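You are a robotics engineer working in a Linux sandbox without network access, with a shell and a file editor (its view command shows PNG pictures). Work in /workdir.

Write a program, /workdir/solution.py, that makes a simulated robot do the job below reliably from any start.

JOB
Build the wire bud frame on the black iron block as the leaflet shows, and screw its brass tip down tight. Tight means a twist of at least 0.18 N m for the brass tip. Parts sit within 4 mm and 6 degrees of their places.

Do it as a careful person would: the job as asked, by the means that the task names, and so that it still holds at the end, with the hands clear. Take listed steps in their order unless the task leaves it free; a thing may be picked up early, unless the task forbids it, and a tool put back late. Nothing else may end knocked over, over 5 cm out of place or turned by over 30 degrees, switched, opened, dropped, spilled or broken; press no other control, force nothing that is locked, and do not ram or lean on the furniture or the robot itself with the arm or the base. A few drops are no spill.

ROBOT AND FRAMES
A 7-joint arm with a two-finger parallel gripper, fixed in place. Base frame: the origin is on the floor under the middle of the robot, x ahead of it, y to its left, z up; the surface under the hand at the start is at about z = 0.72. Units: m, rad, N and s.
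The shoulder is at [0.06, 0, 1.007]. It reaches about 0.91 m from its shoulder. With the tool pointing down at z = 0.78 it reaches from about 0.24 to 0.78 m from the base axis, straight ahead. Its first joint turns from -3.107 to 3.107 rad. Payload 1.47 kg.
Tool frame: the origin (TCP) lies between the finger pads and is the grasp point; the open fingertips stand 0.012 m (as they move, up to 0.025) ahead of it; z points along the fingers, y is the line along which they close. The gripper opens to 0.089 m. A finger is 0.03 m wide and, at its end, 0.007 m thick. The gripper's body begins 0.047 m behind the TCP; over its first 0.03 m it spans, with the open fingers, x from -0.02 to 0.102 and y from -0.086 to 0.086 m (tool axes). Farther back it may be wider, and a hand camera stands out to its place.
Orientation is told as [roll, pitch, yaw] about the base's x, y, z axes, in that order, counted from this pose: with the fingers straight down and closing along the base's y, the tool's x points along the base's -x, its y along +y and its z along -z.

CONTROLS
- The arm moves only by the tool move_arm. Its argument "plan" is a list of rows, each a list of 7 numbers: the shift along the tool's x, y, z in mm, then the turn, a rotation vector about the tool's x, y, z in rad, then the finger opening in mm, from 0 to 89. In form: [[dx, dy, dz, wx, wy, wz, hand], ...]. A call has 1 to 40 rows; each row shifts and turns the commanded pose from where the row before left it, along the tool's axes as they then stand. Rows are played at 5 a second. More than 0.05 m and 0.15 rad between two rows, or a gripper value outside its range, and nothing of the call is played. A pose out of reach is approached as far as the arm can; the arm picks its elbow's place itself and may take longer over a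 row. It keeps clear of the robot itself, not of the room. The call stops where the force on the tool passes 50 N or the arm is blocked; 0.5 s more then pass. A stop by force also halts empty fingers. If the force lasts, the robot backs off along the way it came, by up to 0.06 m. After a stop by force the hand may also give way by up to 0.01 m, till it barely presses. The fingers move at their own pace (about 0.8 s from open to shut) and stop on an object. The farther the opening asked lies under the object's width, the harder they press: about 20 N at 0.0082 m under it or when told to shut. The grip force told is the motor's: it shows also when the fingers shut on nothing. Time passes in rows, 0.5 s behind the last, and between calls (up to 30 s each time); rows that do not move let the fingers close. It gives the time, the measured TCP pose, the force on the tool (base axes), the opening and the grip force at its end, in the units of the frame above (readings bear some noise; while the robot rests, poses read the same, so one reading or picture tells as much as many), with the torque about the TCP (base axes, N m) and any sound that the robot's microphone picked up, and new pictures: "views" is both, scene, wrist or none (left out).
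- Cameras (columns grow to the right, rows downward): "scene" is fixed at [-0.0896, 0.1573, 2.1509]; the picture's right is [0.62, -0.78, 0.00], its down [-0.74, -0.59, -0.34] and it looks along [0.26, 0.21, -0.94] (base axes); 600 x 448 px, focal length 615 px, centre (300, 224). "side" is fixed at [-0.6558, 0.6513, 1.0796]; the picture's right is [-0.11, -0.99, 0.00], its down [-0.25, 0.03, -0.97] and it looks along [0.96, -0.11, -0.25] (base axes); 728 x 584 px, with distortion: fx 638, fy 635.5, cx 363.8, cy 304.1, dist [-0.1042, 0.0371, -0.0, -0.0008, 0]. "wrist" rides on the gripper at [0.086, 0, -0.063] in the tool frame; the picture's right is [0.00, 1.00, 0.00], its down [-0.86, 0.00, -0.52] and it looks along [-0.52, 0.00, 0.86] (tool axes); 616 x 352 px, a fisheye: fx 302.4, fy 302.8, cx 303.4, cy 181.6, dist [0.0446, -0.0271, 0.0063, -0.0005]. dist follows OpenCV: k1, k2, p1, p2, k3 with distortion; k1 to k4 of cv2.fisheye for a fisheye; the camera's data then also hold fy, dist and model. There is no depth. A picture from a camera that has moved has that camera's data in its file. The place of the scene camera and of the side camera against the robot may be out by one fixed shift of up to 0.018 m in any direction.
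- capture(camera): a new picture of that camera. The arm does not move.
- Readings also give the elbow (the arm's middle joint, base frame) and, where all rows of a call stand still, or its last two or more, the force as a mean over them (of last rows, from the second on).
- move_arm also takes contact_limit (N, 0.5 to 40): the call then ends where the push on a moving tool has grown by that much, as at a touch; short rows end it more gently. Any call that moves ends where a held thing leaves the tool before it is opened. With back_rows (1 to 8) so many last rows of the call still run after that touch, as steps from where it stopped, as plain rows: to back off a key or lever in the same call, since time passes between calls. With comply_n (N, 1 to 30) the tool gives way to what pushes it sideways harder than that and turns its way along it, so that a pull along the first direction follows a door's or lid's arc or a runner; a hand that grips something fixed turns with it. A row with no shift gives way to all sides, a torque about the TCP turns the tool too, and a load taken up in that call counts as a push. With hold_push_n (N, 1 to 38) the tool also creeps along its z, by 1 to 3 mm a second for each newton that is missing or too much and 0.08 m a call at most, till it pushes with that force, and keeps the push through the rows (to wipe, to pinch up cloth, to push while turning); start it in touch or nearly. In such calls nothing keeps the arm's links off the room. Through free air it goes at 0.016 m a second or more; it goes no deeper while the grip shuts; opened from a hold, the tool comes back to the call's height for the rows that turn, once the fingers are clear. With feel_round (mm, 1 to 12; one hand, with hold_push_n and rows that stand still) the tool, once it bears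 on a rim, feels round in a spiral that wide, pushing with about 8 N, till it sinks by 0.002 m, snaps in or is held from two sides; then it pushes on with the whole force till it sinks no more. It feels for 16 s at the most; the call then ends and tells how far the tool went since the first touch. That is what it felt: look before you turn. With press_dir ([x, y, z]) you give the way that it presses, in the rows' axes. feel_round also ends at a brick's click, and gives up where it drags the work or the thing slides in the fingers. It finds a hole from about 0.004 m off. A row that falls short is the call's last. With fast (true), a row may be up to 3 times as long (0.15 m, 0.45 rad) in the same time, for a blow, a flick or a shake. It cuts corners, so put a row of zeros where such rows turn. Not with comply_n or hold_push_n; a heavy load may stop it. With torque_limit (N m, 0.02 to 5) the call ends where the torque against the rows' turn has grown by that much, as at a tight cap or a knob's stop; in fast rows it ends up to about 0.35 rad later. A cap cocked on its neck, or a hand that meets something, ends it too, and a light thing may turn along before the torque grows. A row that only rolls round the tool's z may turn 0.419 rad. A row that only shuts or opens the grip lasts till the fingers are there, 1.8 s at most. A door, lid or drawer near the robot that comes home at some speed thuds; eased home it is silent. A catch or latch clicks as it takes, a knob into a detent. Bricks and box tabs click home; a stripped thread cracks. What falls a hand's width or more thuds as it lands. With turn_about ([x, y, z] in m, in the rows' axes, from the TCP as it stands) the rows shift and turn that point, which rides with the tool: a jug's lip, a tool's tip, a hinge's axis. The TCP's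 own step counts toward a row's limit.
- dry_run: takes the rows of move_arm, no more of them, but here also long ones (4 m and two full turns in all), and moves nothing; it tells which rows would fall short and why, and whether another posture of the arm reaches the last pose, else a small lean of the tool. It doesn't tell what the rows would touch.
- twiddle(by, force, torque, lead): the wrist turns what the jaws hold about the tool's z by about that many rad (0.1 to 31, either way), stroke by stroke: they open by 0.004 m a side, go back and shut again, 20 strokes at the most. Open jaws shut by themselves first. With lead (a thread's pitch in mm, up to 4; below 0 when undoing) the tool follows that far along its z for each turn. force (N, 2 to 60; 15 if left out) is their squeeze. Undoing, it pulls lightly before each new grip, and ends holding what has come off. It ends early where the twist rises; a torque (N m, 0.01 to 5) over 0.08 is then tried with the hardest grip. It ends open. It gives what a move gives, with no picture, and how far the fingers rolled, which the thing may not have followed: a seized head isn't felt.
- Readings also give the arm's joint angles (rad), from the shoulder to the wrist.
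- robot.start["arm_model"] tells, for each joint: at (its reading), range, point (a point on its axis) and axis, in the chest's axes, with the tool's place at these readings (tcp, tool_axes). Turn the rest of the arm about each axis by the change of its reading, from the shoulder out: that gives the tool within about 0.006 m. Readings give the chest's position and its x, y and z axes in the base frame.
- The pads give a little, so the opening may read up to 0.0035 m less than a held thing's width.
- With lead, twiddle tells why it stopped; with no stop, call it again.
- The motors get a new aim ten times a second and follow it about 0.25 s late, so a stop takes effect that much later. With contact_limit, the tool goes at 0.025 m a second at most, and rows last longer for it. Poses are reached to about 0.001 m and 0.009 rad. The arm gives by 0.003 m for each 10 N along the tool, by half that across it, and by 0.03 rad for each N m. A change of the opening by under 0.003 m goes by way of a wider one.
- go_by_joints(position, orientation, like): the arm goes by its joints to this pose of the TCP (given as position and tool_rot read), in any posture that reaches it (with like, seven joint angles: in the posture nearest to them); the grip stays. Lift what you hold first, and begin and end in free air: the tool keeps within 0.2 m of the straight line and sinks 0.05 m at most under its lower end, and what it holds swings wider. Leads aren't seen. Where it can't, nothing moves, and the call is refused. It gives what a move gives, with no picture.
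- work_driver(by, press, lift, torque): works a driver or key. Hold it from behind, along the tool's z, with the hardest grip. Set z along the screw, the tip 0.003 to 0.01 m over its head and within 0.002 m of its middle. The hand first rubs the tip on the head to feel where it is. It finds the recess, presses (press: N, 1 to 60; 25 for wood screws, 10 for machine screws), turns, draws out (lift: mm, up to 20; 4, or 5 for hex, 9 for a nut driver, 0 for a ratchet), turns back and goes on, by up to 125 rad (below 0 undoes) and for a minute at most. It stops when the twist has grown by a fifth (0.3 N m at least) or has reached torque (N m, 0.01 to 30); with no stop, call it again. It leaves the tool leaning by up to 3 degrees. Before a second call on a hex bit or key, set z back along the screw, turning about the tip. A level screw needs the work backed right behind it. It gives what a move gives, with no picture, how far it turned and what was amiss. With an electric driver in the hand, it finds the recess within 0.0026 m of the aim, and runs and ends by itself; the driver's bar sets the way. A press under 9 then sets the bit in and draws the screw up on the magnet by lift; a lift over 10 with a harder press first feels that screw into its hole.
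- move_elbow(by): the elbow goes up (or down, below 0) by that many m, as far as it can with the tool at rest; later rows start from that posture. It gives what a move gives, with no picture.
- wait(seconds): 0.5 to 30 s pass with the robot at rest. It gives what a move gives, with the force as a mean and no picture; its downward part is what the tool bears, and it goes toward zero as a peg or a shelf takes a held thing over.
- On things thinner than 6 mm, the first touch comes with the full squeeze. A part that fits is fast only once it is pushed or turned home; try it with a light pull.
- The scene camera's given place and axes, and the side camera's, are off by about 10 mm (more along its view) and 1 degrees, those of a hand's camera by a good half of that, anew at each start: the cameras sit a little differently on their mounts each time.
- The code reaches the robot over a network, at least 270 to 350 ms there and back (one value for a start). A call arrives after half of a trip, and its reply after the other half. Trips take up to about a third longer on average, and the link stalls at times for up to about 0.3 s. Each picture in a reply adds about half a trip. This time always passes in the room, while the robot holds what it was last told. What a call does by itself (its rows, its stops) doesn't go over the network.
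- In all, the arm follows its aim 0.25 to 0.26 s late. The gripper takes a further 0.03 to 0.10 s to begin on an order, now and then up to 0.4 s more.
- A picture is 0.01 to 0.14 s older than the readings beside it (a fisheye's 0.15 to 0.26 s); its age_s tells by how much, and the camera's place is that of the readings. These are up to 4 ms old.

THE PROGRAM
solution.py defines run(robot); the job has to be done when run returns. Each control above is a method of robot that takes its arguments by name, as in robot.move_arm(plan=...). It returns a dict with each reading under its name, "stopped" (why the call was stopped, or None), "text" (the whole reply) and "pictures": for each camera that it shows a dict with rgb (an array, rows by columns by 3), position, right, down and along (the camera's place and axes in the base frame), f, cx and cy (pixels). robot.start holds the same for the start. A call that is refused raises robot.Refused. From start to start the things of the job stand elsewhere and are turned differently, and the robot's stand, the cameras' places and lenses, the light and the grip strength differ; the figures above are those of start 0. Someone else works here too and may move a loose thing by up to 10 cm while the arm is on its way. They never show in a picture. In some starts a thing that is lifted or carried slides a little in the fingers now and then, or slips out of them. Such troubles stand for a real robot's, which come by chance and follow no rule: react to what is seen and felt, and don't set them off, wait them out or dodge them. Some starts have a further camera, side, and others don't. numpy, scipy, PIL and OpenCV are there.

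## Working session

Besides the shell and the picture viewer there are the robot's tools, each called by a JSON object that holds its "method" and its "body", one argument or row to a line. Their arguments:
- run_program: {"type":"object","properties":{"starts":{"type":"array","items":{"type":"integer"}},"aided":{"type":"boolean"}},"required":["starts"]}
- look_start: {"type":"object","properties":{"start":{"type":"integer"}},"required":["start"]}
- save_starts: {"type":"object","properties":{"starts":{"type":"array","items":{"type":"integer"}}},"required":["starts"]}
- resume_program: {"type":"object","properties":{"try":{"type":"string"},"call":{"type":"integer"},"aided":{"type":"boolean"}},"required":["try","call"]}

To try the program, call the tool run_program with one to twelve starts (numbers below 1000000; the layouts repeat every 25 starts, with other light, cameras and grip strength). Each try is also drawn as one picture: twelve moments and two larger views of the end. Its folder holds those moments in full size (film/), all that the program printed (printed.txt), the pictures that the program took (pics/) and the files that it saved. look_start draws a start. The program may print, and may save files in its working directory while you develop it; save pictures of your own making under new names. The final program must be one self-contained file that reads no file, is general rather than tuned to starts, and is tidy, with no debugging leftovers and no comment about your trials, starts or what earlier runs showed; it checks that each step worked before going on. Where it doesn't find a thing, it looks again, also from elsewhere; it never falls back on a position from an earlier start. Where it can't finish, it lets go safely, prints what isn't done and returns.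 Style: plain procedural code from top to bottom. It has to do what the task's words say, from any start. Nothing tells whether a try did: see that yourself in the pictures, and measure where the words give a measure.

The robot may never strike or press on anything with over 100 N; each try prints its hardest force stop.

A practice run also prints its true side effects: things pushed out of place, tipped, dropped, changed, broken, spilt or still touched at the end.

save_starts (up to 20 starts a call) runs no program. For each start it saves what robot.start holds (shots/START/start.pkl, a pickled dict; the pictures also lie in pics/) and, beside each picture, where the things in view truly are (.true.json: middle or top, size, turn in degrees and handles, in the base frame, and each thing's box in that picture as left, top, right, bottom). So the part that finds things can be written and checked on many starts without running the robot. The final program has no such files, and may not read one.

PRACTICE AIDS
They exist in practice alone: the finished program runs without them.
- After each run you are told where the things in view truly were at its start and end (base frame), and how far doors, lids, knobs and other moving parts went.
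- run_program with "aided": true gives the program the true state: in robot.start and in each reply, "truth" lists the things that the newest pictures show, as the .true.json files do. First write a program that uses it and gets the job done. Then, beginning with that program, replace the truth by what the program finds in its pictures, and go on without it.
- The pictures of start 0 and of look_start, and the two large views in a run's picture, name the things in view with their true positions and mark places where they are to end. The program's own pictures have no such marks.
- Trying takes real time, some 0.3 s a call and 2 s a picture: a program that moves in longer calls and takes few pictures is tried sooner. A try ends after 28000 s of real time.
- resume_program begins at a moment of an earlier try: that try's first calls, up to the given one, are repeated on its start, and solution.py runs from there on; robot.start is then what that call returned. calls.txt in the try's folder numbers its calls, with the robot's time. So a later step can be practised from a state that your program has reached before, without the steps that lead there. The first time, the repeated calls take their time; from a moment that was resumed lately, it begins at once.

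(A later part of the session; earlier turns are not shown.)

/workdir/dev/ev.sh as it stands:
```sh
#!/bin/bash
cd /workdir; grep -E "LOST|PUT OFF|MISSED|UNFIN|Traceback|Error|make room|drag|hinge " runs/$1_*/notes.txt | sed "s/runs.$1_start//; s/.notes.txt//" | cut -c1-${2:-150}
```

{"method": "run_program", "body": {
  "starts": [273,274,275,276,277,278,279,280,281,282,283,284]
}}

```text
start 273: the program ran to its end; ended at 866 s after 271 calls; force stops 0; side effects: none; picture: runs/047_start273/film.png
truly, at the start (base frame, m): iron block middle [0.34, 0.451, 0.848], turned -48.0 degrees; wire rib middle [0.204, 0.522, 0.846], turned 44.0 degrees; wire rib middle [0.175, 0.552, 0.846], turned 44.0 degrees; wire rib middle [0.145, 0.582, 0.846], turned 44.0 degrees; wire rib middle [0.116, 0.612, 0.846], turned 44.0 degrees; wire rib middle [0.416, 0.321, 0.846], turned 45.0 degrees; wire rib middle [0.446, 0.291, 0.846], turned 45.0 degrees; wire rib middle [0.476, 0.261, 0.846], turned 45.0 degrees; wire rib middle [0.505, 0.231, 0.846], turned 45.0 degrees; woven wire band middle [0.04, 0.702, 0.74], turned -46.0 degrees; large twisted hoop middle [0.593, 0.155, 0.744], turned -45.0 degrees; small twisted hoop middle [0.04, 0.702, 0.744], turned -46.0 degrees; crown cup middle [0.59, 0.322, 0.737], turned 135.0 degrees; brass tip middle [0.549, 0.028, 0.738], turned 124.0 degrees; parts board middle [0.102, 0.637, 0.733], turned -46.0 degrees
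truly, at the end (base frame, m): iron block middle [0.34, 0.451, 0.848], turned -48.0 degrees; wire rib middle [0.343, 0.506, 0.843], turned 87.0 degrees; wire rib middle [0.304, 0.493, 0.843], turned 132.0 degrees; wire rib middle [0.285, 0.457, 0.843], turned 177.0 degrees; wire rib middle [0.299, 0.413, 0.843], turned -138.0 degrees; wire rib middle [0.382, 0.487, 0.843], turned 42.0 degrees; wire rib middle [0.395, 0.448, 0.843], turned -3.0 degrees; wire rib middle [0.378, 0.411, 0.843], turned -48.0 degrees; wire rib middle [0.339, 0.396, 0.843], turned -93.0 degrees; woven wire band middle [0.34, 0.45, 0.813], turned -82.0 degrees; large twisted hoop middle [0.339, 0.449, 0.871], turned -16.0 degrees; small twisted hoop middle [0.337, 0.451, 0.916], turned -51.0 degrees; crown cup middle [0.339, 0.451, 0.955], turned 143.0 degrees; brass tip middle [0.34, 0.451, 0.984], turned 62.0 degrees; leaflet middle [0.469, 0.655, 0.853], turned -53.0 degrees
truly, parts that move: straight wire end tip turns from 0 (shut) to 178 (open) degrees: -0 at the start, -0 to -0 on the way, -0 at the end
The frame is built and its tip is tight.

start 274: the program ran to its end; ended at 856 s after 283 calls; force stops 0; side effects: none; picture: runs/047_start274/film.png
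truly, at the start (base frame, m): iron block middle [0.669, -0.085, 0.848], turned -90.0 degrees; wire rib middle [0.619, 0.066, 0.846], turned 4.0 degrees; wire rib middle [0.616, 0.108, 0.846], turned 4.0 degrees; wire rib middle [0.613, 0.15, 0.846], turned 4.0 degrees; wire rib middle [0.611, 0.192, 0.846], turned 4.0 degrees; wire rib middle [0.627, -0.241, 0.846], turned -4.0 degrees; wire rib middle [0.624, -0.283, 0.846], turned -4.0 degrees; wire rib middle [0.621, -0.325, 0.846], turned -4.0 degrees; wire rib middle [0.618, -0.367, 0.846], turned -4.0 degrees; woven wire band middle [0.611, 0.31, 0.74], turned -86.0 degrees; large twisted hoop middle [0.618, -0.483, 0.744], turned -94.0 degrees; small twisted hoop middle [0.611, 0.31, 0.744], turned -86.0 degrees; crown cup middle [0.723, -0.222, 0.738], turned 90.0 degrees; brass tip middle [0.544, -0.351, 0.747], turned 179.0 degrees; parts board middle [0.617, 0.22, 0.733], turned -86.0 degrees
truly, at the end (base frame, m): iron block middle [0.669, -0.085, 0.848], turned -90.0 degrees; wire rib middle [0.724, -0.085, 0.843], turned 0.0 degrees; wire rib middle [0.708, -0.046, 0.843], turned 45.0 degrees; wire rib middle [0.668, -0.03, 0.843], turned 90.0 degrees; wire rib middle [0.632, -0.044, 0.843], turned 135.0 degrees; wire rib middle [0.708, -0.124, 0.843], turned -45.0 degrees; wire rib middle [0.668, -0.14, 0.843], turned -90.0 degrees; wire rib middle [0.629, -0.123, 0.843], turned -135.0 degrees; wire rib middle [0.614, -0.086, 0.843], turned 180.0 degrees; woven wire band middle [0.67, -0.084, 0.813], turned -98.0 degrees; large twisted hoop middle [0.669, -0.084, 0.871], turned -98.0 degrees; small twisted hoop middle [0.668, -0.085, 0.916], turned -125.0 degrees; crown cup middle [0.67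, -0.085, 0.955], turned -129.0 degrees; brass tip middle [0.669, -0.085, 0.984], turned 72.0 degrees; leaflet middle [0.925, -0.026, 0.853], turned -84.0 degrees
truly, parts that move: long hooked wire end tip turns from 0 (shut) to 178 (open) degrees: 0 at the start, 0 to 0 on the way, 0 at the end; straight wire end tip turns from 0 (shut) to 178 (open) degrees: -0 at the start, -0 to -0 on the way, -0 at the end
The frame is built and its tip is tight.

start 275: the program ran to its end; ended at 825 s after 276 calls; force stops 0; side effects: none; picture: runs/047_start275/film.png
truly, at the start (base frame, m): iron block middle [0.286, 0.505, 0.848], turned -48.0 degrees; wire rib middle [0.159, 0.568, 0.846], turned 44.0 degrees; wire rib middle [0.13, 0.598, 0.846], turned 44.0 degrees; wire rib middle [0.101, 0.629, 0.846], turned 44.0 degrees; wire rib middle [0.072, 0.659, 0.846], turned 44.0 degrees; wire rib middle [0.346, 0.391, 0.846], turned 45.0 degrees; wire rib middle [0.375, 0.362, 0.846], turned 45.0 degrees; wire rib middle [0.405, 0.332, 0.846], turned 45.0 degrees; wire rib middle [0.435, 0.302, 0.846], turned 45.0 degrees; woven wire band middle [-0.003, 0.749, 0.74], turned -46.0 degrees; large twisted hoop middle [0.523, 0.225, 0.744], turned -45.0 degrees; small twisted hoop middle [-0.003, 0.749, 0.744], turned -46.0 degrees; crown cup middle [0.666, 0.132, 0.731], turned 139.0 degrees; brass tip middle [0.415, 0.17, 0.742], turned -37.0 degrees; parts board middle [0.466, 0.282, 0.733], turned -45.0 degrees; wire S-hook middle [0.58, 0.424, 0.722], turned 70.0 degrees
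truly, at the end (base frame, m): iron block middle [0.286, 0.505, 0.848], turned -48.0 degrees; wire rib middle [0.29, 0.56, 0.843], turned 87.0 degrees; wire rib middle [0.249, 0.546, 0.843], turned 132.0 degrees; wire rib middle [0.231, 0.509, 0.843], turned 177.0 degrees; wire rib middle [0.244, 0.469, 0.843], turned -138.0 degrees; wire rib middle [0.327, 0.542, 0.843], turned 42.0 degrees; wire rib middle [0.341, 0.502, 0.843], turned -3.0 degrees; wire rib middle [0.323, 0.464, 0.843], turned -48.0 degrees; wire rib middle [0.284, 0.45, 0.843], turned -93.0 degrees; woven wire band middle [0.285, 0.505, 0.813], turned -46.0 degrees; large twisted hoop middle [0.286, 0.506, 0.871], turned -14.0 degrees; small twisted hoop middle [0.286, 0.504, 0.916], turned -61.0 degrees; crown cup middle [0.286, 0.506, 0.955], turned 144.0 degrees; brass tip middle [0.286, 0.505, 0.984], turned 98.0 degrees; leaflet middle [0.42, 0.733, 0.853], turned -37.0 degrees
The frame is built and its tip is tight.

start 276: the program ran to its end; ended at 873 s after 286 calls; force stops 0; side effects: none; picture: runs/047_start276/film.png
truly, at the start (base frame, m): iron block middle [0.463, 0.337, 0.848], turned -54.0 degrees; wire rib middle [0.348, 0.447, 0.846], turned 44.0 degrees; wire rib middle [0.319, 0.477, 0.846], turned 44.0 degrees; wire rib middle [0.29, 0.507, 0.846], turned 44.0 degrees; wire rib middle [0.261, 0.537, 0.846], turned 44.0 degrees; wire rib middle [0.57, 0.233, 0.846], turned 43.0 degrees; wire rib middle [0.599, 0.202, 0.846], turned 43.0 degrees; wire rib middle [0.627, 0.171, 0.846], turned 43.0 degrees; wire rib middle [0.656, 0.14, 0.846], turned 43.0 degrees; woven wire band middle [0.184, 0.627, 0.74], turned -46.0 degrees; large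 twisted hoop middle [0.741, 0.061, 0.744], turned -47.0 degrees; small twisted hoop middle [0.184, 0.627, 0.744], turned -46.0 degrees; crown cup middle [0.734, 0.068, 0.74], turned -47.0 degrees; brass tip middle [0.751, 0.338, 0.738], turned -162.0 degrees; parts board middle [0.247, 0.563, 0.733], turned -46.0 degrees
truly, at the end (base frame, m): iron block middle [0.463, 0.337, 0.848], turned -54.0 degrees; wire rib middle [0.472, 0.391, 0.843], turned 81.0 degrees; wire rib middle [0.433, 0.384, 0.843], turned 126.0 degrees; wire rib middle [0.409, 0.349, 0.843], turned 171.0 degrees; wire rib middle [0.419, 0.304, 0.843], turned -144.0 degrees; wire rib middle [0.507, 0.37, 0.843], turned 36.0 degrees; wire rib middle [0.518, 0.331, 0.843], turned -9.0 degrees; wire rib middle [0.497, 0.293, 0.843], turned -54.0 degrees; wire rib middle [0.457, 0.283, 0.843], turned -99.0 degrees; woven wire band middle [0.463, 0.337, 0.813], turned -76.0 degrees; large twisted hoop middle [0.462, 0.338, 0.871], turned -16.0 degrees; small twisted hoop middle [0.462, 0.337, 0.916], turned -46.0 degrees; crown cup middle [0.463, 0.338, 0.955], turned -12.0 degrees; brass tip middle [0.463, 0.337, 0.984], turned 52.0 degrees; leaflet middle [0.613, 0.593, 0.853], turned -50.0 degrees
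truly, parts that move: straight wire end tip turns from 0 (shut) to 178 (open) degrees: -0 at the start, -0 to -0 on the way, -0 at the end
The frame is built and its tip is tight.

start 277: the program ran to its end; ended at 722 s after 203 calls; force stops 0; side effects: bud side on the floor; picture: runs/047_start277/film.png
truly, at the start (base frame, m): iron block middle [0.661, -0.025, 0.848], turned -83.0 degrees; wire rib middle [0.625, 0.106, 0.846], turned 0.0 degrees; wire rib middle [0.625, 0.148, 0.846], turned 0.0 degrees; wire rib middle [0.625, 0.19, 0.846], turned 0.0 degrees; wire rib middle [0.625, 0.232, 0.846], turned 0.0 degrees; wire rib middle [0.615, -0.155, 0.846], turned 2.0 degrees; wire rib middle [0.617, -0.197, 0.846], turned 2.0 degrees; wire rib middle [0.618, -0.239, 0.846], turned 2.0 degrees; wire rib middle [0.62, -0.281, 0.846], turned 2.0 degrees; woven wire band middle [0.633, 0.349, 0.74], turned -90.0 degrees; large twisted hoop middle [0.632, -0.397, 0.744], turned -88.0 degrees; small twisted hoop middle [0.633, 0.349, 0.744], turned -90.0 degrees; crown cup middle [0.524, -0.596, 0.731], turned 3.0 degrees; brass tip middle [0.581, -0.525, 0.742], turned 103.0 degrees; parts board middle [0.629, -0.317, 0.733], turned -88.0 degrees
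truly, at the end (base frame, m): iron block middle [0.661, -0.025, 0.848], turned -83.0 degrees; wire rib middle [0.716, -0.018, 0.843], turned 7.0 degrees; wire rib middle [0.698, 0.017, 0.843], turned 52.0 degrees; wire rib middle [-0.176, 0.271, 0.007], turned -93.0 degrees; wire rib middle [0.652, 0.03, 0.843], turned 97.0 degrees; wire rib middle [0.705, -0.059, 0.843], turned -38.0 degrees; wire rib middle [0.671, -0.079, 0.843], turned -83.0 degrees; wire rib middle [0.627, -0.068, 0.843], turned -128.0 degrees; wire rib middle [0.618, 0.009, 0.843], turned 142.0 degrees; woven wire band middle [0.633, 0.349, 0.74], turned -90.0 degrees; large twisted hoop middle [0.632, -0.397, 0.744], turned -88.0 degrees; small twisted hoop middle [0.633, 0.349, 0.744], turned -90.0 degrees; crown cup middle [0.524, -0.596, 0.731], turned 3.0 degrees; brass tip middle [0.581, -0.525, 0.742], turned 103.0 degrees; parts board middle [0.629, -0.317, 0.733], turned -88.0 degrees
truly, parts that move: long hooked wire end middle turns from 0 (shut) to 178 (open) degrees: 0 at the start, 0 to 0 on the way, 0 at the end; straight wire end tip turns from 0 (shut) to 178 (open) degrees: -0 at the start, -0 to -0 on the way, -0 at the end
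A rib slipped out of the fingers.
Stopped: a rib has fallen and was not found. Not done: ribs, woven band, large hoop, small hoop, crown cup, brass tip.

start 278: the program ran to its end; ended at 848 s after 294 calls; force stops 0; side effects: none; picture: runs/047_start278/film.png
truly, at the start (base frame, m): iron block middle [0.298, 0.452, 0.848], turned -138.0 degrees; wire rib middle [0.23, 0.587, 0.846], turned 45.0 degrees; wire rib middle [0.2, 0.616, 0.846], turned 45.0 degrees; wire rib middle [0.171, 0.646, 0.846], turned 45.0 degrees; wire rib middle [0.141, 0.676, 0.846], turned 45.0 degrees; wire rib middle [0.41, 0.385, 0.846], turned 45.0 degrees; wire rib middle [0.44, 0.355, 0.846], turned 45.0 degrees; wire rib middle [0.469, 0.325, 0.846], turned 45.0 degrees; wire rib middle [0.499, 0.295, 0.846], turned 45.0 degrees; woven wire band middle [0.064, 0.765, 0.74], turned -45.0 degrees; large twisted hoop middle [0.587, 0.218, 0.744], turned -45.0 degrees; small twisted hoop middle [0.064, 0.765, 0.744], turned -45.0 degrees; crown cup middle [0.507, 0.455, 0.738], turned 151.0 degrees; brass tip middle [0.763, 0.152, 0.738], turned 43.0 degrees; parts board middle [0.53, 0.275, 0.733], turned -45.0 degrees
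truly, at the end (base frame, m): iron block middle [0.298, 0.452, 0.848], turned -138.0 degrees; wire rib middle [0.302, 0.506, 0.843], turned 86.0 degrees; wire rib middle [0.262, 0.493, 0.843], turned 132.0 degrees; wire rib middle [0.243, 0.458, 0.843], turned 177.0 degrees; wire rib middle [0.257, 0.416, 0.843], turned -138.0 degrees; wire rib middle [0.339, 0.488, 0.843], turned 42.0 degrees; wire rib middle [0.353, 0.448, 0.843], turned -3.0 degrees; wire rib middle [0.334, 0.41, 0.843], turned -48.0 degrees; wire rib middle [0.294, 0.397, 0.843], turned -93.0 degrees; woven wire band middle [0.298, 0.451, 0.813], turned -82.0 degrees; large twisted hoop middle [0.298, 0.453, 0.871], turned -18.0 degrees; small twisted hoop middle [0.298, 0.452, 0.916], turned -51.0 degrees; crown cup middle [0.298, 0.452, 0.955], turned 146.0 degrees; brass tip middle [0.298, 0.452, 0.984], turned -18.0 degrees
The frame is built and its tip is tight.

start 279: the program ran to its end; ended at 883 s after 306 calls; force stops 0; side effects: none; picture: runs/047_start279/film.png
truly, at the start (base frame, m): iron block middle [0.594, 0.02, 0.848], turned -90.0 degrees; wire rib middle [0.551, 0.169, 0.846], turned -2.0 degrees; wire rib middle [0.553, 0.211, 0.846], turned -2.0 degrees; wire rib middle [0.554, 0.253, 0.846], turned -2.0 degrees; wire rib middle [0.556, 0.295, 0.846], turned -2.0 degrees; wire rib middle [0.563, -0.11, 0.846], turned -1.0 degrees; wire rib middle [0.563, -0.152, 0.846], turned -1.0 degrees; wire rib middle [0.562, -0.194, 0.846], turned -1.0 degrees; wire rib middle [0.561, -0.236, 0.846], turned -1.0 degrees; woven wire band middle [0.568, 0.412, 0.74], turned -92.0 degrees; large twisted hoop middle [0.567, -0.352, 0.744], turned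 -91.0 degrees; small twisted hoop middle [0.568, 0.412, 0.744], turned -92.0 degrees; crown cup middle [0.58, -0.528, 0.731], turned -71.0 degrees; brass tip middle [0.46, -0.533, 0.738], turned 49.0 degrees; parts board middle [0.568, -0.272, 0.733], turned -91.0 degrees
truly, at the end (base frame, m): iron block middle [0.594, 0.02, 0.848], turned -90.0 degrees; wire rib middle [0.635, 0.057, 0.843], turned 45.0 degrees; wire rib middle [0.594, 0.075, 0.843], turned 90.0 degrees; wire rib middle [0.557, 0.06, 0.843], turned 135.0 degrees; wire rib middle [0.539, 0.019, 0.843], turned -179.0 degrees; wire rib middle [0.65, 0.02, 0.843], turned 0.0 degrees; wire rib middle [0.634, -0.019, 0.843], turned -45.0 degrees; wire rib middle [0.597, -0.035, 0.843], turned -90.0 degrees; wire rib middle [0.555, -0.019, 0.843], turned -135.0 degrees; woven wire band middle [0.594, 0.021, 0.813], turned -116.0 degrees; large twisted hoop middle [0.595, 0.02, 0.871], turned -56.0 degrees; small twisted hoop middle [0.594, 0.019, 0.916], turned -93.0 degrees; crown cup middle [0.594, 0.019, 0.955], turned -54.0 degrees; brass tip middle [0.594, 0.02, 0.984], turned 174.0 degrees; leaflet middle [0.855, 0.056, 0.853], turned -92.0 degrees
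truly, parts that move: straight wire end tip turns from 0 (shut) to 178 (open) degrees: -0 at the start, -0 to -0 on the way, -0 at the end
The frame is built and its tip is tight.

start 280: the program ran to its end; ended at 808 s after 272 calls; force stops 0; side effects: none; picture: runs/047_start280/film.png
truly, at the start (base frame, m): iron block middle [0.632, 0.023, 0.848], turned -1.0 degrees; wire rib middle [0.668, 0.157, 0.846], turned 3.0 degrees; wire rib middle [0.665, 0.199, 0.846], turned 3.0 degrees; wire rib middle [0.663, 0.241, 0.846], turned 3.0 degrees; wire rib middle [0.66, 0.283, 0.846], turned 3.0 degrees; wire rib middle [0.665, -0.115, 0.846], turned 1.0 degrees; wire rib middle [0.666, -0.157, 0.846], turned 1.0 degrees; wire rib middle [0.666, -0.199, 0.846], turned 1.0 degrees; wire rib middle [0.667, -0.241, 0.846], turned 1.0 degrees; woven wire band middle [0.661, 0.401, 0.74], turned -87.0 degrees; large twisted hoop middle [0.676, -0.358, 0.744], turned -89.0 degrees; small twisted hoop middle [0.661, 0.401, 0.744], turned -87.0 degrees; crown cup middle [0.769, -0.118, 0.74], turned 49.0 degrees; brass tip middle [0.59, -0.134, 0.747], turned 97.0 degrees; parts board middle [0.675, -0.278, 0.733], turned -89.0 degrees
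truly, at the end (base frame, m): iron block middle [0.632, 0.023, 0.848], turned -1.0 degrees; wire rib middle [0.673, 0.061, 0.843], turned 44.0 degrees; wire rib middle [0.635, 0.079, 0.843], turned 89.0 degrees; wire rib middle [0.596, 0.065, 0.843], turned 134.0 degrees; wire rib middle [0.577, 0.023, 0.843], turned 179.0 degrees; wire rib middle [0.688, 0.023, 0.843], turned -1.0 degrees; wire rib middle [0.671, -0.016, 0.843], turned -46.0 degrees; wire rib middle [0.633, -0.032, 0.843], turned -91.0 degrees; wire rib middle [0.594, -0.016, 0.843], turned -136.0 degrees; woven wire band middle [0.631, 0.024, 0.813], turned -113.0 degrees; large twisted hoop middle [0.632, 0.024, 0.871], turned -61.0 degrees; small twisted hoop middle [0.633, 0.023, 0.916], turned -128.0 degrees; crown cup middle [0.632, 0.024, 0.955], turned 18.0 degrees; brass tip middle [0.632, 0.023, 0.984], turned -20.0 degrees; leaflet middle [0.939, 0.064, 0.853], turned -95.0 degrees
truly, parts that move: straight wire end tip turns from 0 (shut) to 178 (open) degrees: -0 at the start, -0 to -0 on the way, -0 at the end
The frame is built and its tip is tight.

start 281: the program ran to its end; ended at 944 s after 294 calls; force stops 0; side effects: none; picture: runs/047_start281/film.png
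truly, at the start (base frame, m): iron block middle [0.518, 0.4, 0.848], turned -32.0 degrees; wire rib middle [0.395, 0.477, 0.846], turned 47.0 degrees; wire rib middle [0.365, 0.506, 0.846], turned 47.0 degrees; wire rib middle [0.334, 0.535, 0.846], turned 47.0 degrees; wire rib middle [0.303, 0.564, 0.846], turned 47.0 degrees; wire rib middle [0.596, 0.258, 0.846], turned 46.0 degrees; wire rib middle [0.626, 0.229, 0.846], turned 46.0 degrees; wire rib middle [0.656, 0.2, 0.846], turned 46.0 degrees; wire rib middle [0.686, 0.17, 0.846], turned 46.0 degrees; woven wire band middle [0.223, 0.65, 0.74], turned -43.0 degrees; large twisted hoop middle [0.775, 0.095, 0.744], turned -44.0 degrees; small twisted hoop middle [0.223, 0.65, 0.744], turned -43.0 degrees; crown cup middle [0.464, 0.26, 0.731], turned 168.0 degrees; brass tip middle [0.731, 0.315, 0.733], turned 139.0 degrees; parts board middle [0.289, 0.588, 0.733], turned -43.0 degrees; long piece of binding wire middle [0.505, 0.568, 0.721]
truly, at the end (base frame, m): iron block middle [0.518, 0.4, 0.848], turned -32.0 degrees; wire rib middle [0.547, 0.446, 0.843], turned 58.0 degrees; wire rib middle [0.504, 0.453, 0.843], turned 103.0 degrees; wire rib middle [0.471, 0.429, 0.843], turned 148.0 degrees; wire rib middle [0.464, 0.39, 0.843], turned -167.0 degrees; wire rib middle [0.572, 0.411, 0.843], turned 13.0 degrees; wire rib middle [0.564, 0.37, 0.843], turned -32.0 degrees; wire rib middle [0.529, 0.346, 0.843], turned -77.0 degrees; wire rib middle [0.49, 0.352, 0.843], turned -122.0 degrees; woven wire band middle [0.517, 0.399, 0.813], turned -46.0 degrees; large twisted hoop middle [0.519, 0.398, 0.871], turned -39.0 degrees; small twisted hoop middle [0.517, 0.4, 0.916], turned -24.0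 degrees; crown cup middle [0.519, 0.4, 0.955], turned -144.0 degrees; brass tip middle [0.518, 0.4, 0.984], turned 90.0 degrees; leaflet middle [0.668, 0.629, 0.853], turned -50.0 degrees
truly, parts that move: straight wire end tip turns from 0 (shut) to 178 (open) degrees: -0 at the start, -0 to -0 on the way, -0 at the end
The frame is built and its tip is tight.

start 282: the program ran to its end; ended at 1002 s after 333 calls; force stops 0; side effects: none; picture: runs/047_start282/film.png
truly, at the start (base frame, m): iron block middle [0.656, -0.031, 0.848], turned -96.0 degrees; wire rib middle [0.621, 0.106, 0.846], turned 0.0 degrees; wire rib middle [0.621, 0.148, 0.846], turned 0.0 degrees; wire rib middle [0.621, 0.19, 0.846], turned 0.0 degrees; wire rib middle [0.621, 0.232, 0.846], turned 0.0 degrees; wire rib middle [0.621, -0.168, 0.846], turned 0.0 degrees; wire rib middle [0.621, -0.21, 0.846], turned 0.0 degrees; wire rib middle [0.621, -0.252, 0.846], turned 0.0 degrees; wire rib middle [0.621, -0.294, 0.846], turned 0.0 degrees; woven wire band middle [0.629, 0.35, 0.74], turned -90.0 degrees; large twisted hoop middle [0.629, -0.41, 0.744], turned -90.0 degrees; small twisted hoop middle [0.629, 0.35, 0.744], turned -90.0 degrees; crown cup middle [0.599, -0.588, 0.731], turned 56.0 degrees; brass tip middle [0.591, -0.513, 0.747], turned 5.0 degrees; parts board middle [0.629, 0.26, 0.733], turned -90.0 degrees
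truly, at the end (base frame, m): iron block middle [0.656, -0.031, 0.848], turned -96.0 degrees; wire rib middle [0.699, 0.004, 0.843], turned 39.0 degrees; wire rib middle [0.662, 0.024, 0.843], turned 84.0 degrees; wire rib middle [0.623, 0.014, 0.843], turned 129.0 degrees; wire rib middle [0.602, -0.025, 0.843], turned 174.0 degrees; wire rib middle [0.711, -0.034, 0.843], turned -6.0 degrees; wire rib middle [0.691, -0.073, 0.843], turned -51.0 degrees; wire rib middle [0.651, -0.085, 0.843], turned -96.0 degrees; wire rib middle [0.613, -0.064, 0.843], turned -142.0 degrees; woven wire band middle [0.657, -0.03, 0.813], turned -109.0 degrees; large twisted hoop middle [0.658, -0.031, 0.871], turned -63.0 degrees; small twisted hoop middle [0.656, -0.03, 0.916], turned -134.0 degrees; crown cup middle [0.656, -0.03, 0.955], turned 76.0 degrees; brass tip middle [0.656, -0.031, 0.984], turned -12.0 degrees; leaflet middle [0.87, 0.012, 0.853], turned -91.0 degrees
truly, parts that move: straight wire end turns from 0 (shut) to 178 (open) degrees: -0 at the start, -0 to -0 on the way, -0 at the end; straight wire end tip turns from 0 (shut) to 178 (open) degrees: -0 at the start, -0 to -0 on the way, -0 at the end
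The brass tip slipped out of the fingers.
The brass tip slipped out of the fingers.
The frame is built and its tip is tight.

start 283: the program ran to its end; ended at 845 s after 276 calls; force stops 0; side effects: none; picture: runs/047_start283/film.png
truly, at the start (base frame, m): iron block middle [0.561, 0.388, 0.848], turned -48.0 degrees; wire rib middle [0.419, 0.432, 0.846], turned 42.0 degrees; wire rib middle [0.391, 0.463, 0.846], turned 42.0 degrees; wire rib middle [0.363, 0.494, 0.846], turned 42.0 degrees; wire rib middle [0.335, 0.525, 0.846], turned 42.0 degrees; wire rib middle [0.628, 0.25, 0.846], turned 45.0 degrees; wire rib middle [0.658, 0.22, 0.846], turned 45.0 degrees; wire rib middle [0.688, 0.19, 0.846], turned 45.0 degrees; wire rib middle [0.718, 0.161, 0.846], turned 45.0 degrees; woven wire band middle [0.262, 0.618, 0.74], turned -48.0 degrees; large twisted hoop middle [0.805, 0.084, 0.744], turned -45.0 degrees; small twisted hoop middle [0.262, 0.618, 0.744], turned -48.0 degrees; crown cup middle [0.539, 0.215, 0.736], turned 118.0 degrees; brass tip middle [0.882, -0.057, 0.738], turned 109.0 degrees
truly, at the end (base frame, m): iron block middle [0.561, 0.388, 0.848], turned -48.0 degrees; wire rib middle [0.602, 0.425, 0.843], turned 42.0 degrees; wire rib middle [0.563, 0.443, 0.843], turned 87.0 degrees; wire rib middle [0.524, 0.428, 0.843], turned 132.0 degrees; wire rib middle [0.506, 0.393, 0.843], turned 177.0 degrees; wire rib middle [0.616, 0.385, 0.843], turned -2.0 degrees; wire rib middle [0.598, 0.347, 0.843], turned -47.0 degrees; wire rib middle [0.561, 0.333, 0.843], turned -92.0 degrees; wire rib middle [0.521, 0.35, 0.843], turned -137.0 degrees; woven wire band middle [0.561, 0.388, 0.813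], turned -62.0 degrees; large twisted hoop middle [0.56, 0.388, 0.871], turned -14.0 degrees; small twisted hoop middle [0.561, 0.388, 0.916], turned -42.0 degrees; crown cup middle [0.561, 0.388, 0.955], turned 155.0 degrees; brass tip middle [0.561, 0.388, 0.984], turned 171.0 degrees; leaflet middle [0.713, 0.588, 0.853], turned -44.0 degrees
truly, parts that move: straight wire end tip turns from 0 (shut) to 178 (open) degrees: -0 at the start, -0 to -0 on the way, -0 at the end
The frame is built and its tip is tight.

start 284: the program ran to its end; ended at 1039 s after 338 calls; force stops 0; side effects: none; picture: runs/047_start284/film.png
truly, at the start (base frame, m): iron block middle [0.393, 0.474, 0.848], turned -38.0 degrees; wire rib middle [0.276, 0.584, 0.846], turned 46.0 degrees; wire rib middle [0.246, 0.614, 0.846], turned 46.0 degrees; wire rib middle [0.215, 0.643, 0.846], turned 46.0 degrees; wire rib middle [0.185, 0.672, 0.846], turned 46.0 degrees; wire rib middle [0.487, 0.391, 0.846], turned 45.0 degrees; wire rib middle [0.517, 0.362, 0.846], turned 45.0 degrees; wire rib middle [0.546, 0.332, 0.846], turned 45.0 degrees; wire rib middle [0.576, 0.302, 0.846], turned 45.0 degrees; woven wire band middle [0.106, 0.759, 0.74], turned -44.0 degrees; large twisted hoop middle [0.664, 0.225, 0.744], turned -45.0 degrees; small twisted hoop middle [0.106, 0.759, 0.744], turned -44.0 degrees; crown cup middle [0.519, 0.198, 0.735], turned 129.0 degrees; brass tip middle [0.567, 0.141, 0.738], turned 134.0 degrees; parts board middle [0.607, 0.282, 0.733], turned -45.0 degrees
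truly, at the end (base frame, m): iron block middle [0.393, 0.474, 0.848], turned -38.0 degrees; wire rib middle [0.387, 0.529, 0.843], turned 97.0 degrees; wire rib middle [0.351, 0.509, 0.843], turned 142.0 degrees; wire rib middle [0.339, 0.47, 0.843], turned -174.0 degrees; wire rib middle [0.361, 0.43, 0.843], turned -128.0 degrees; wire rib middle [0.428, 0.517, 0.843], turned 52.0 degrees; wire rib middle [0.448, 0.482, 0.843], turned 7.0 degrees; wire rib middle [0.436, 0.44, 0.843], turned -38.0 degrees; wire rib middle [0.401, 0.42, 0.843], turned -83.0 degrees; woven wire band middle [0.393, 0.474, 0.813], turned -71.0 degrees; large twisted hoop middle [0.393, 0.475, 0.871], turned -51.0 degrees; small twisted hoop middle [0.392, 0.475, 0.916], turned -40.0 degrees; crown cup middle [0.394, 0.474, 0.955], turned -177.0 degrees; brass tip middle [0.393, 0.474, 0.984], turned 142.0 degrees
The brass tip slipped out of the fingers.
The frame is built and its tip is tight.
```

```bash
cd /workdir && dev/ev.sh 047 120; grep "twiddle 0.27" runs/047_*/notes.txt | grep -v rose | cut -c1-18
```

```text
277:[86|202] LOST stopped in row 11: the held thing left the tool; t [0.6233, 0.1833, 1.1045] []
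277:[129|426] PUT OFF a rib has fallen and was not found
277:[202|712] PUT OFF a rib has fallen and was not found
277:[202|712] UNFINISHED a rib has fallen and was not found
279:[250|603] MISSED [-2.92  0.44  0.16] None
282:[231|594] LOST brass tip stopped in row 11: the held thing left the tool; the command [0.5865, -0.5127, 1.009]
282:[261|673] LOST brass tip stopped in row 15: the held thing left the tool; the command [0.6806, -0.2316, 1.0328]
284:[239|642] LOST brass tip stopped in row 17: the held thing left the tool; the command [0.4911, 0.2885, 1.0338]
284:[252|675] MISSED [ 0.5   0.05 16.61] stopped in row 1: the force on the tool changed by as much as was asked; the co
284:[262|705] MISSED [ 1.06 -0.6  22.04] stopped in row 1: the force on the tool changed by as much as was asked; the co
runs/047_start273/
```

```bash
cd /workdir && python3 dev/final.py; wc -l solution.py; python3 -m py_compile solution.py && echo ok; cp solution.py dev/final_b.py; grep -n "open(\|print(\|imwrite\|np.save\|truth" solution.py; sed -n 1,140p solution.py
```

```text
unused run
2354 lines
2354 solution.py
ok
1816:            print(f"The {part.name} slipped out of the fingers.")
1967:                print("A rib slipped out of the fingers.")
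2312:            print("The fallen rib slipped out of the fingers.")
2351:        print("The frame is built and its tip is tight.")
2353:        print(f"Stopped: {trouble}. Not done: {', '.join(remaining)}.")
"""Builds the wire bud frame on the iron block: ribs, band, hoops, crown cup and brass tip.

Lengths are in metres and angles in radians; finger openings are in millimetres.
"""
from itertools import product
from types import SimpleNamespace

import cv2
import numpy as np
from scipy import ndimage
from scipy.optimize import least_squares
from scipy.spatial import cKDTree
from scipy.spatial.transform import Rotation

UP = np.array([0.0, 0.0, 1.0])
MM = 0.001

# The robot.
TOOL_DOWN = np.diag([-1.0, 1.0, -1.0])
SHOULDER = np.array([0.06, 0.0, 1.007])
CAMERA_AT = np.array([0.0862, 0.0, -0.0628])
CAMERA_AXES = np.array([[0.0, -0.856, -0.517], [1.0, 0.0, 0.0], [0.0, -0.517, 0.856]])
FOREARM_RADIUS = 0.055

# The longest step of the tool in one row: as a rule, and with a ring that a jolt would tip in the fingers.
BRISK, GENTLE = 0.0495, 0.0101

# The room that each box of the hand should have, from the fingertips to the wrist, and the cost of a collision.
HAND_ROOM = np.array([4, 5, 8, 10, 14, 14, 16, 20]) * MM
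BLOCKED = 100.0

# The block, with heights counted from its top. Its rod ends in the threaded stud.
BLOCK_RADIUS, BLOCK_HEIGHT, ROD_HEIGHT = 0.070, 0.030, 0.227
SLOT_MIDDLE, SLOT_DEPTH = 0.043, 0.024

# The two parts boards, left (1) and right (-1): half sizes and places, away from the robot and toward the block.
BOARD_HEIGHT = 0.009
BOARD_HALF = np.array([0.100, 0.190])
HOLDERS = [(-0.020, 0.158), (-0.020, 0.116), (-0.020, 0.074), (-0.020, 0.032)]
HOLDER_HALF, HOLDER_HEIGHT, RAIL_HEIGHT = (0.026, 0.012), 0.027, 0.020
RAILS = {1: [((-0.020, -0.090), (0.005, 0.052)), ((0.020, -0.090), (0.005, 0.052))],
         -1: [((0.0, -0.030), (0.086, 0.005)), ((0.0, -0.110), (0.086, 0.005))]}
FREE_SPOTS = [(1, 0.055, 0.100), (1, 0.055, 0.020), (1, -0.065, 0.090), (-1, 0.055, 0.100), (-1, 0.055, 0.030),
              (-1, -0.065, 0.090), (-1, 0.0, -0.070)]

# A loose rib is laid flat beside the holders, or propped on two of them: that point of it on their edge, at that slope.
RIB_BEDS = [(outward, inward) for outward in (0.06, 0.145) for inward in (0.06, -0.02)]
RIB_PROPS = [(0.006, 0.137), (0.006, 0.095), (0.006, 0.053)]
RIB_PROPPED_AT, RIB_PROPPED_SLOPE = np.array([0.0194, 0.0, 0.061]), 0.157

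# The leaflet leans behind the block: half its width, its depth, its height and its slope.
LEAFLET_HALF, LEAFLET_DEPTH, LEAFLET_HEIGHT, LEAFLET_SLOPE = 0.210, 0.193, 0.265, 2.0

# A rib's wires in millimetres, outward and upward from the middle of its foot's lower edge.
RIB_WIRES = [
    [(15, 24), (18.5, 33), (28.5, 48), (37, 63), (41.5, 76), (42, 94), (38.5, 112), (32, 128), (23, 144), (11.5, 158),
     (-1.5, 174), (-10.5, 186), (-19, 198), (-25.5, 212), (-26.5, 233)],
    [(-15, 24), (-12, 37), (-5, 48.5), (4, 63), (12.5, 78), (14.5, 94), (13, 110), (9, 125), (3.5, 139), (-9, 166),
     (-19, 186), (-25, 200), (-27, 214)],
    [(18, 33), (-5, 48.5), (37, 63), (12.5, 78), (42, 94), (13, 110), (32, 128), (3.5, 139), (12, 157), (-9, 166)],
    [(42, 74.5), (55, 74.5)], [(26, 140.5), (38, 140.5)], [(-10, 186), (3, 186)]]
RIB_FOOT = np.array([-0.013, 0.0, -0.110])
RIB_GRIP, RIB_PRONG, RIB_HEIGHT = (0.009, 0.169), (0.054, 0.075), 0.234

# Where a fallen rib can be taken: outward and upward in millimetres, the slant of its edges if they run side by side.
RIB_HOLDS = [(0, 4, 0.0), (14, 52, 0.52), (26.8, 100, -0.05), (24.5, 114, -0.2), (15, 140, None),
             (2, 162, None), (-13, 185, None)]
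RIB_THICKNESS, RIB_WIDTH = 3.0, 31.0

# How far the fingers reach past its round wires: enough to lift it, or only enough to drag it.
FIRM_BITE, SLIGHT_BITE = 0.004, -0.001

# The parts. Heights count from a part's middle, and seat is that middle's height over the block's top.
# The pads bear on a part between the heights of side, where it is width millimetres thick, and end at reach.
RIB = SimpleNamespace(name="rib", side=(0.0, 0.0), reach=-0.010, match=0.4, wire=0.0026)
BAND = SimpleNamespace(name="woven band", radius=0.0905, half=0.0115, seat=0.0635, side=(0.002, 0.010), reach=-0.004,
                       match=0.5, width=4.0, wire=0.0032, wires=(-0.010, 0.010), home=(1, 0.0, -0.090),
                       pinch_radius=0.0899)
LARGE_HOOP = SimpleNamespace(name="large hoop", radius=0.0725, half=0.0035, seat=0.121, side=(0.0, 0.0), reach=-0.008,
                             match=0.6, width=6.5, wire=0.005, wires=(0.0,), home=(-1, 0.0, -0.070),
                             pinch_radius=0.0707)
SMALL_HOOP = SimpleNamespace(name="small hoop", radius=0.036, half=0.0035, seat=0.166, side=(0.0, 0.0), reach=-0.010,
                             match=0.6, width=77.0, wire=0.005, wires=(0.0,), home=(1, 0.0, -0.090))
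CUP = SimpleNamespace(name="crown cup", radius=0.025, half=0.011, seat=0.205, side=(-0.006, 0.004), reach=-0.008,
                      match=0.62, width=50.0, profile=np.array([(-11, 25), (4, 25), (11, 21)]) * MM)
TIP = SimpleNamespace(name="brass tip", radius=0.013, half=0.018, seat=0.234, side=(-0.014, -0.005), reach=-0.015,
                      match=0.5, width=26.0,
                      profile=np.array([(-18, 13), (-4.5, 13), (0, 11.2), (8, 5.8), (18, 1.3)]) * MM)
RINGS = (BAND, LARGE_HOOP, SMALL_HOOP)
PARTS = (*RINGS, CUP, TIP)

# The tip lies on its knurl or on its cone: the tilt of its axis and the height of its middle.
TIP_ON_ITS_SIDE = [(np.pi / 2, 0.013), (1.885, 0.011)]

# The opening of fingers that hold the tip by its base and its point.
TIP_LENGTH = 35.0

# The thread's pitch in millimetres; the twist in N m that the tip has to reach, and the one that is tried after it.
THREAD_PITCH, TIGHT, TIGHTER = 1.25, 0.22, 0.27

# Places to look at when a part is sought: from the block, away from the robot and to the left, and the camera's side.
TABLE_SWEEP = [(0.05, -0.3, 0.0), (-0.1, -0.25, 0.0), (-0.03, -0.5, -1.0), (-0.1, -0.05, 2.3), (0.12, -0.15, -1.5),
               (0.0, 0.3, 0.0), (-0.1, 0.15, -2.3), (0.12, 0.15, 1.5), (-0.03, 0.5, 1.0), (0.0, -0.35, 2.0)]

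# Offsets in millimetres at which a rib's foot is tried on its slot: along and across it.
SLOT_PROBES = ([(0, 0), (0, 0), (-2.5, 0), (2.5, 0), (-5, 0), (5, 0), (0, 1.5), (0, -1.5), (-7.5, 0), (7.5, 0)]
               + [(along, across) for along in (-2.5, 2.5, -5, 5) for across in (1.5, -1.5)]
               + [(-10, 0), (10, 0), (-12.5, 0), (12.5, 0), (0, 3), (0, -3)])

# A rib that is held by its edges is slid over its slot instead: the twists that are tried, and the side to start from.
SLOT_SLIDES = [(0.0, 1), (0.06, -1), (-0.06, 1), (0.0, -1)]

# Offsets in millimetres at which a part is tried on the stud: along and across the fingers' closing line.
STUD_PROBES = [(0, 0), (0, 1.4), (0, -1.4), (1.2, 0), (-1.2, 0), (0, 0), (0, 2.8), (0, -2.8),
               (1.2, 1.4), (-1.2, 1.4), (1.2, -1.4), (-1.2, -1.4), (0, 0), (0, 4.2), (0, -4.2), (0, 0)]

S = SimpleNamespace()


class Unfinished(Exception):
    """A step that cannot be completed."""


# ---------------------------------------------------------------- geometry

def turn(vector):
    return Rotation.from_rotvec(vector).as_matrix()


def turn_of(matrix):
    return Rotation.from_matrix(matrix).as_rotvec()


def wrap(angle, period=2 * np.pi):
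    return (angle + period / 2) % period - period / 2


def heading(angle):
    """Level unit vectors for one angle or an array of angles."""
    return np.stack([np.cos(angle), np.sin(angle), np.zeros_like(angle)], -1)
```

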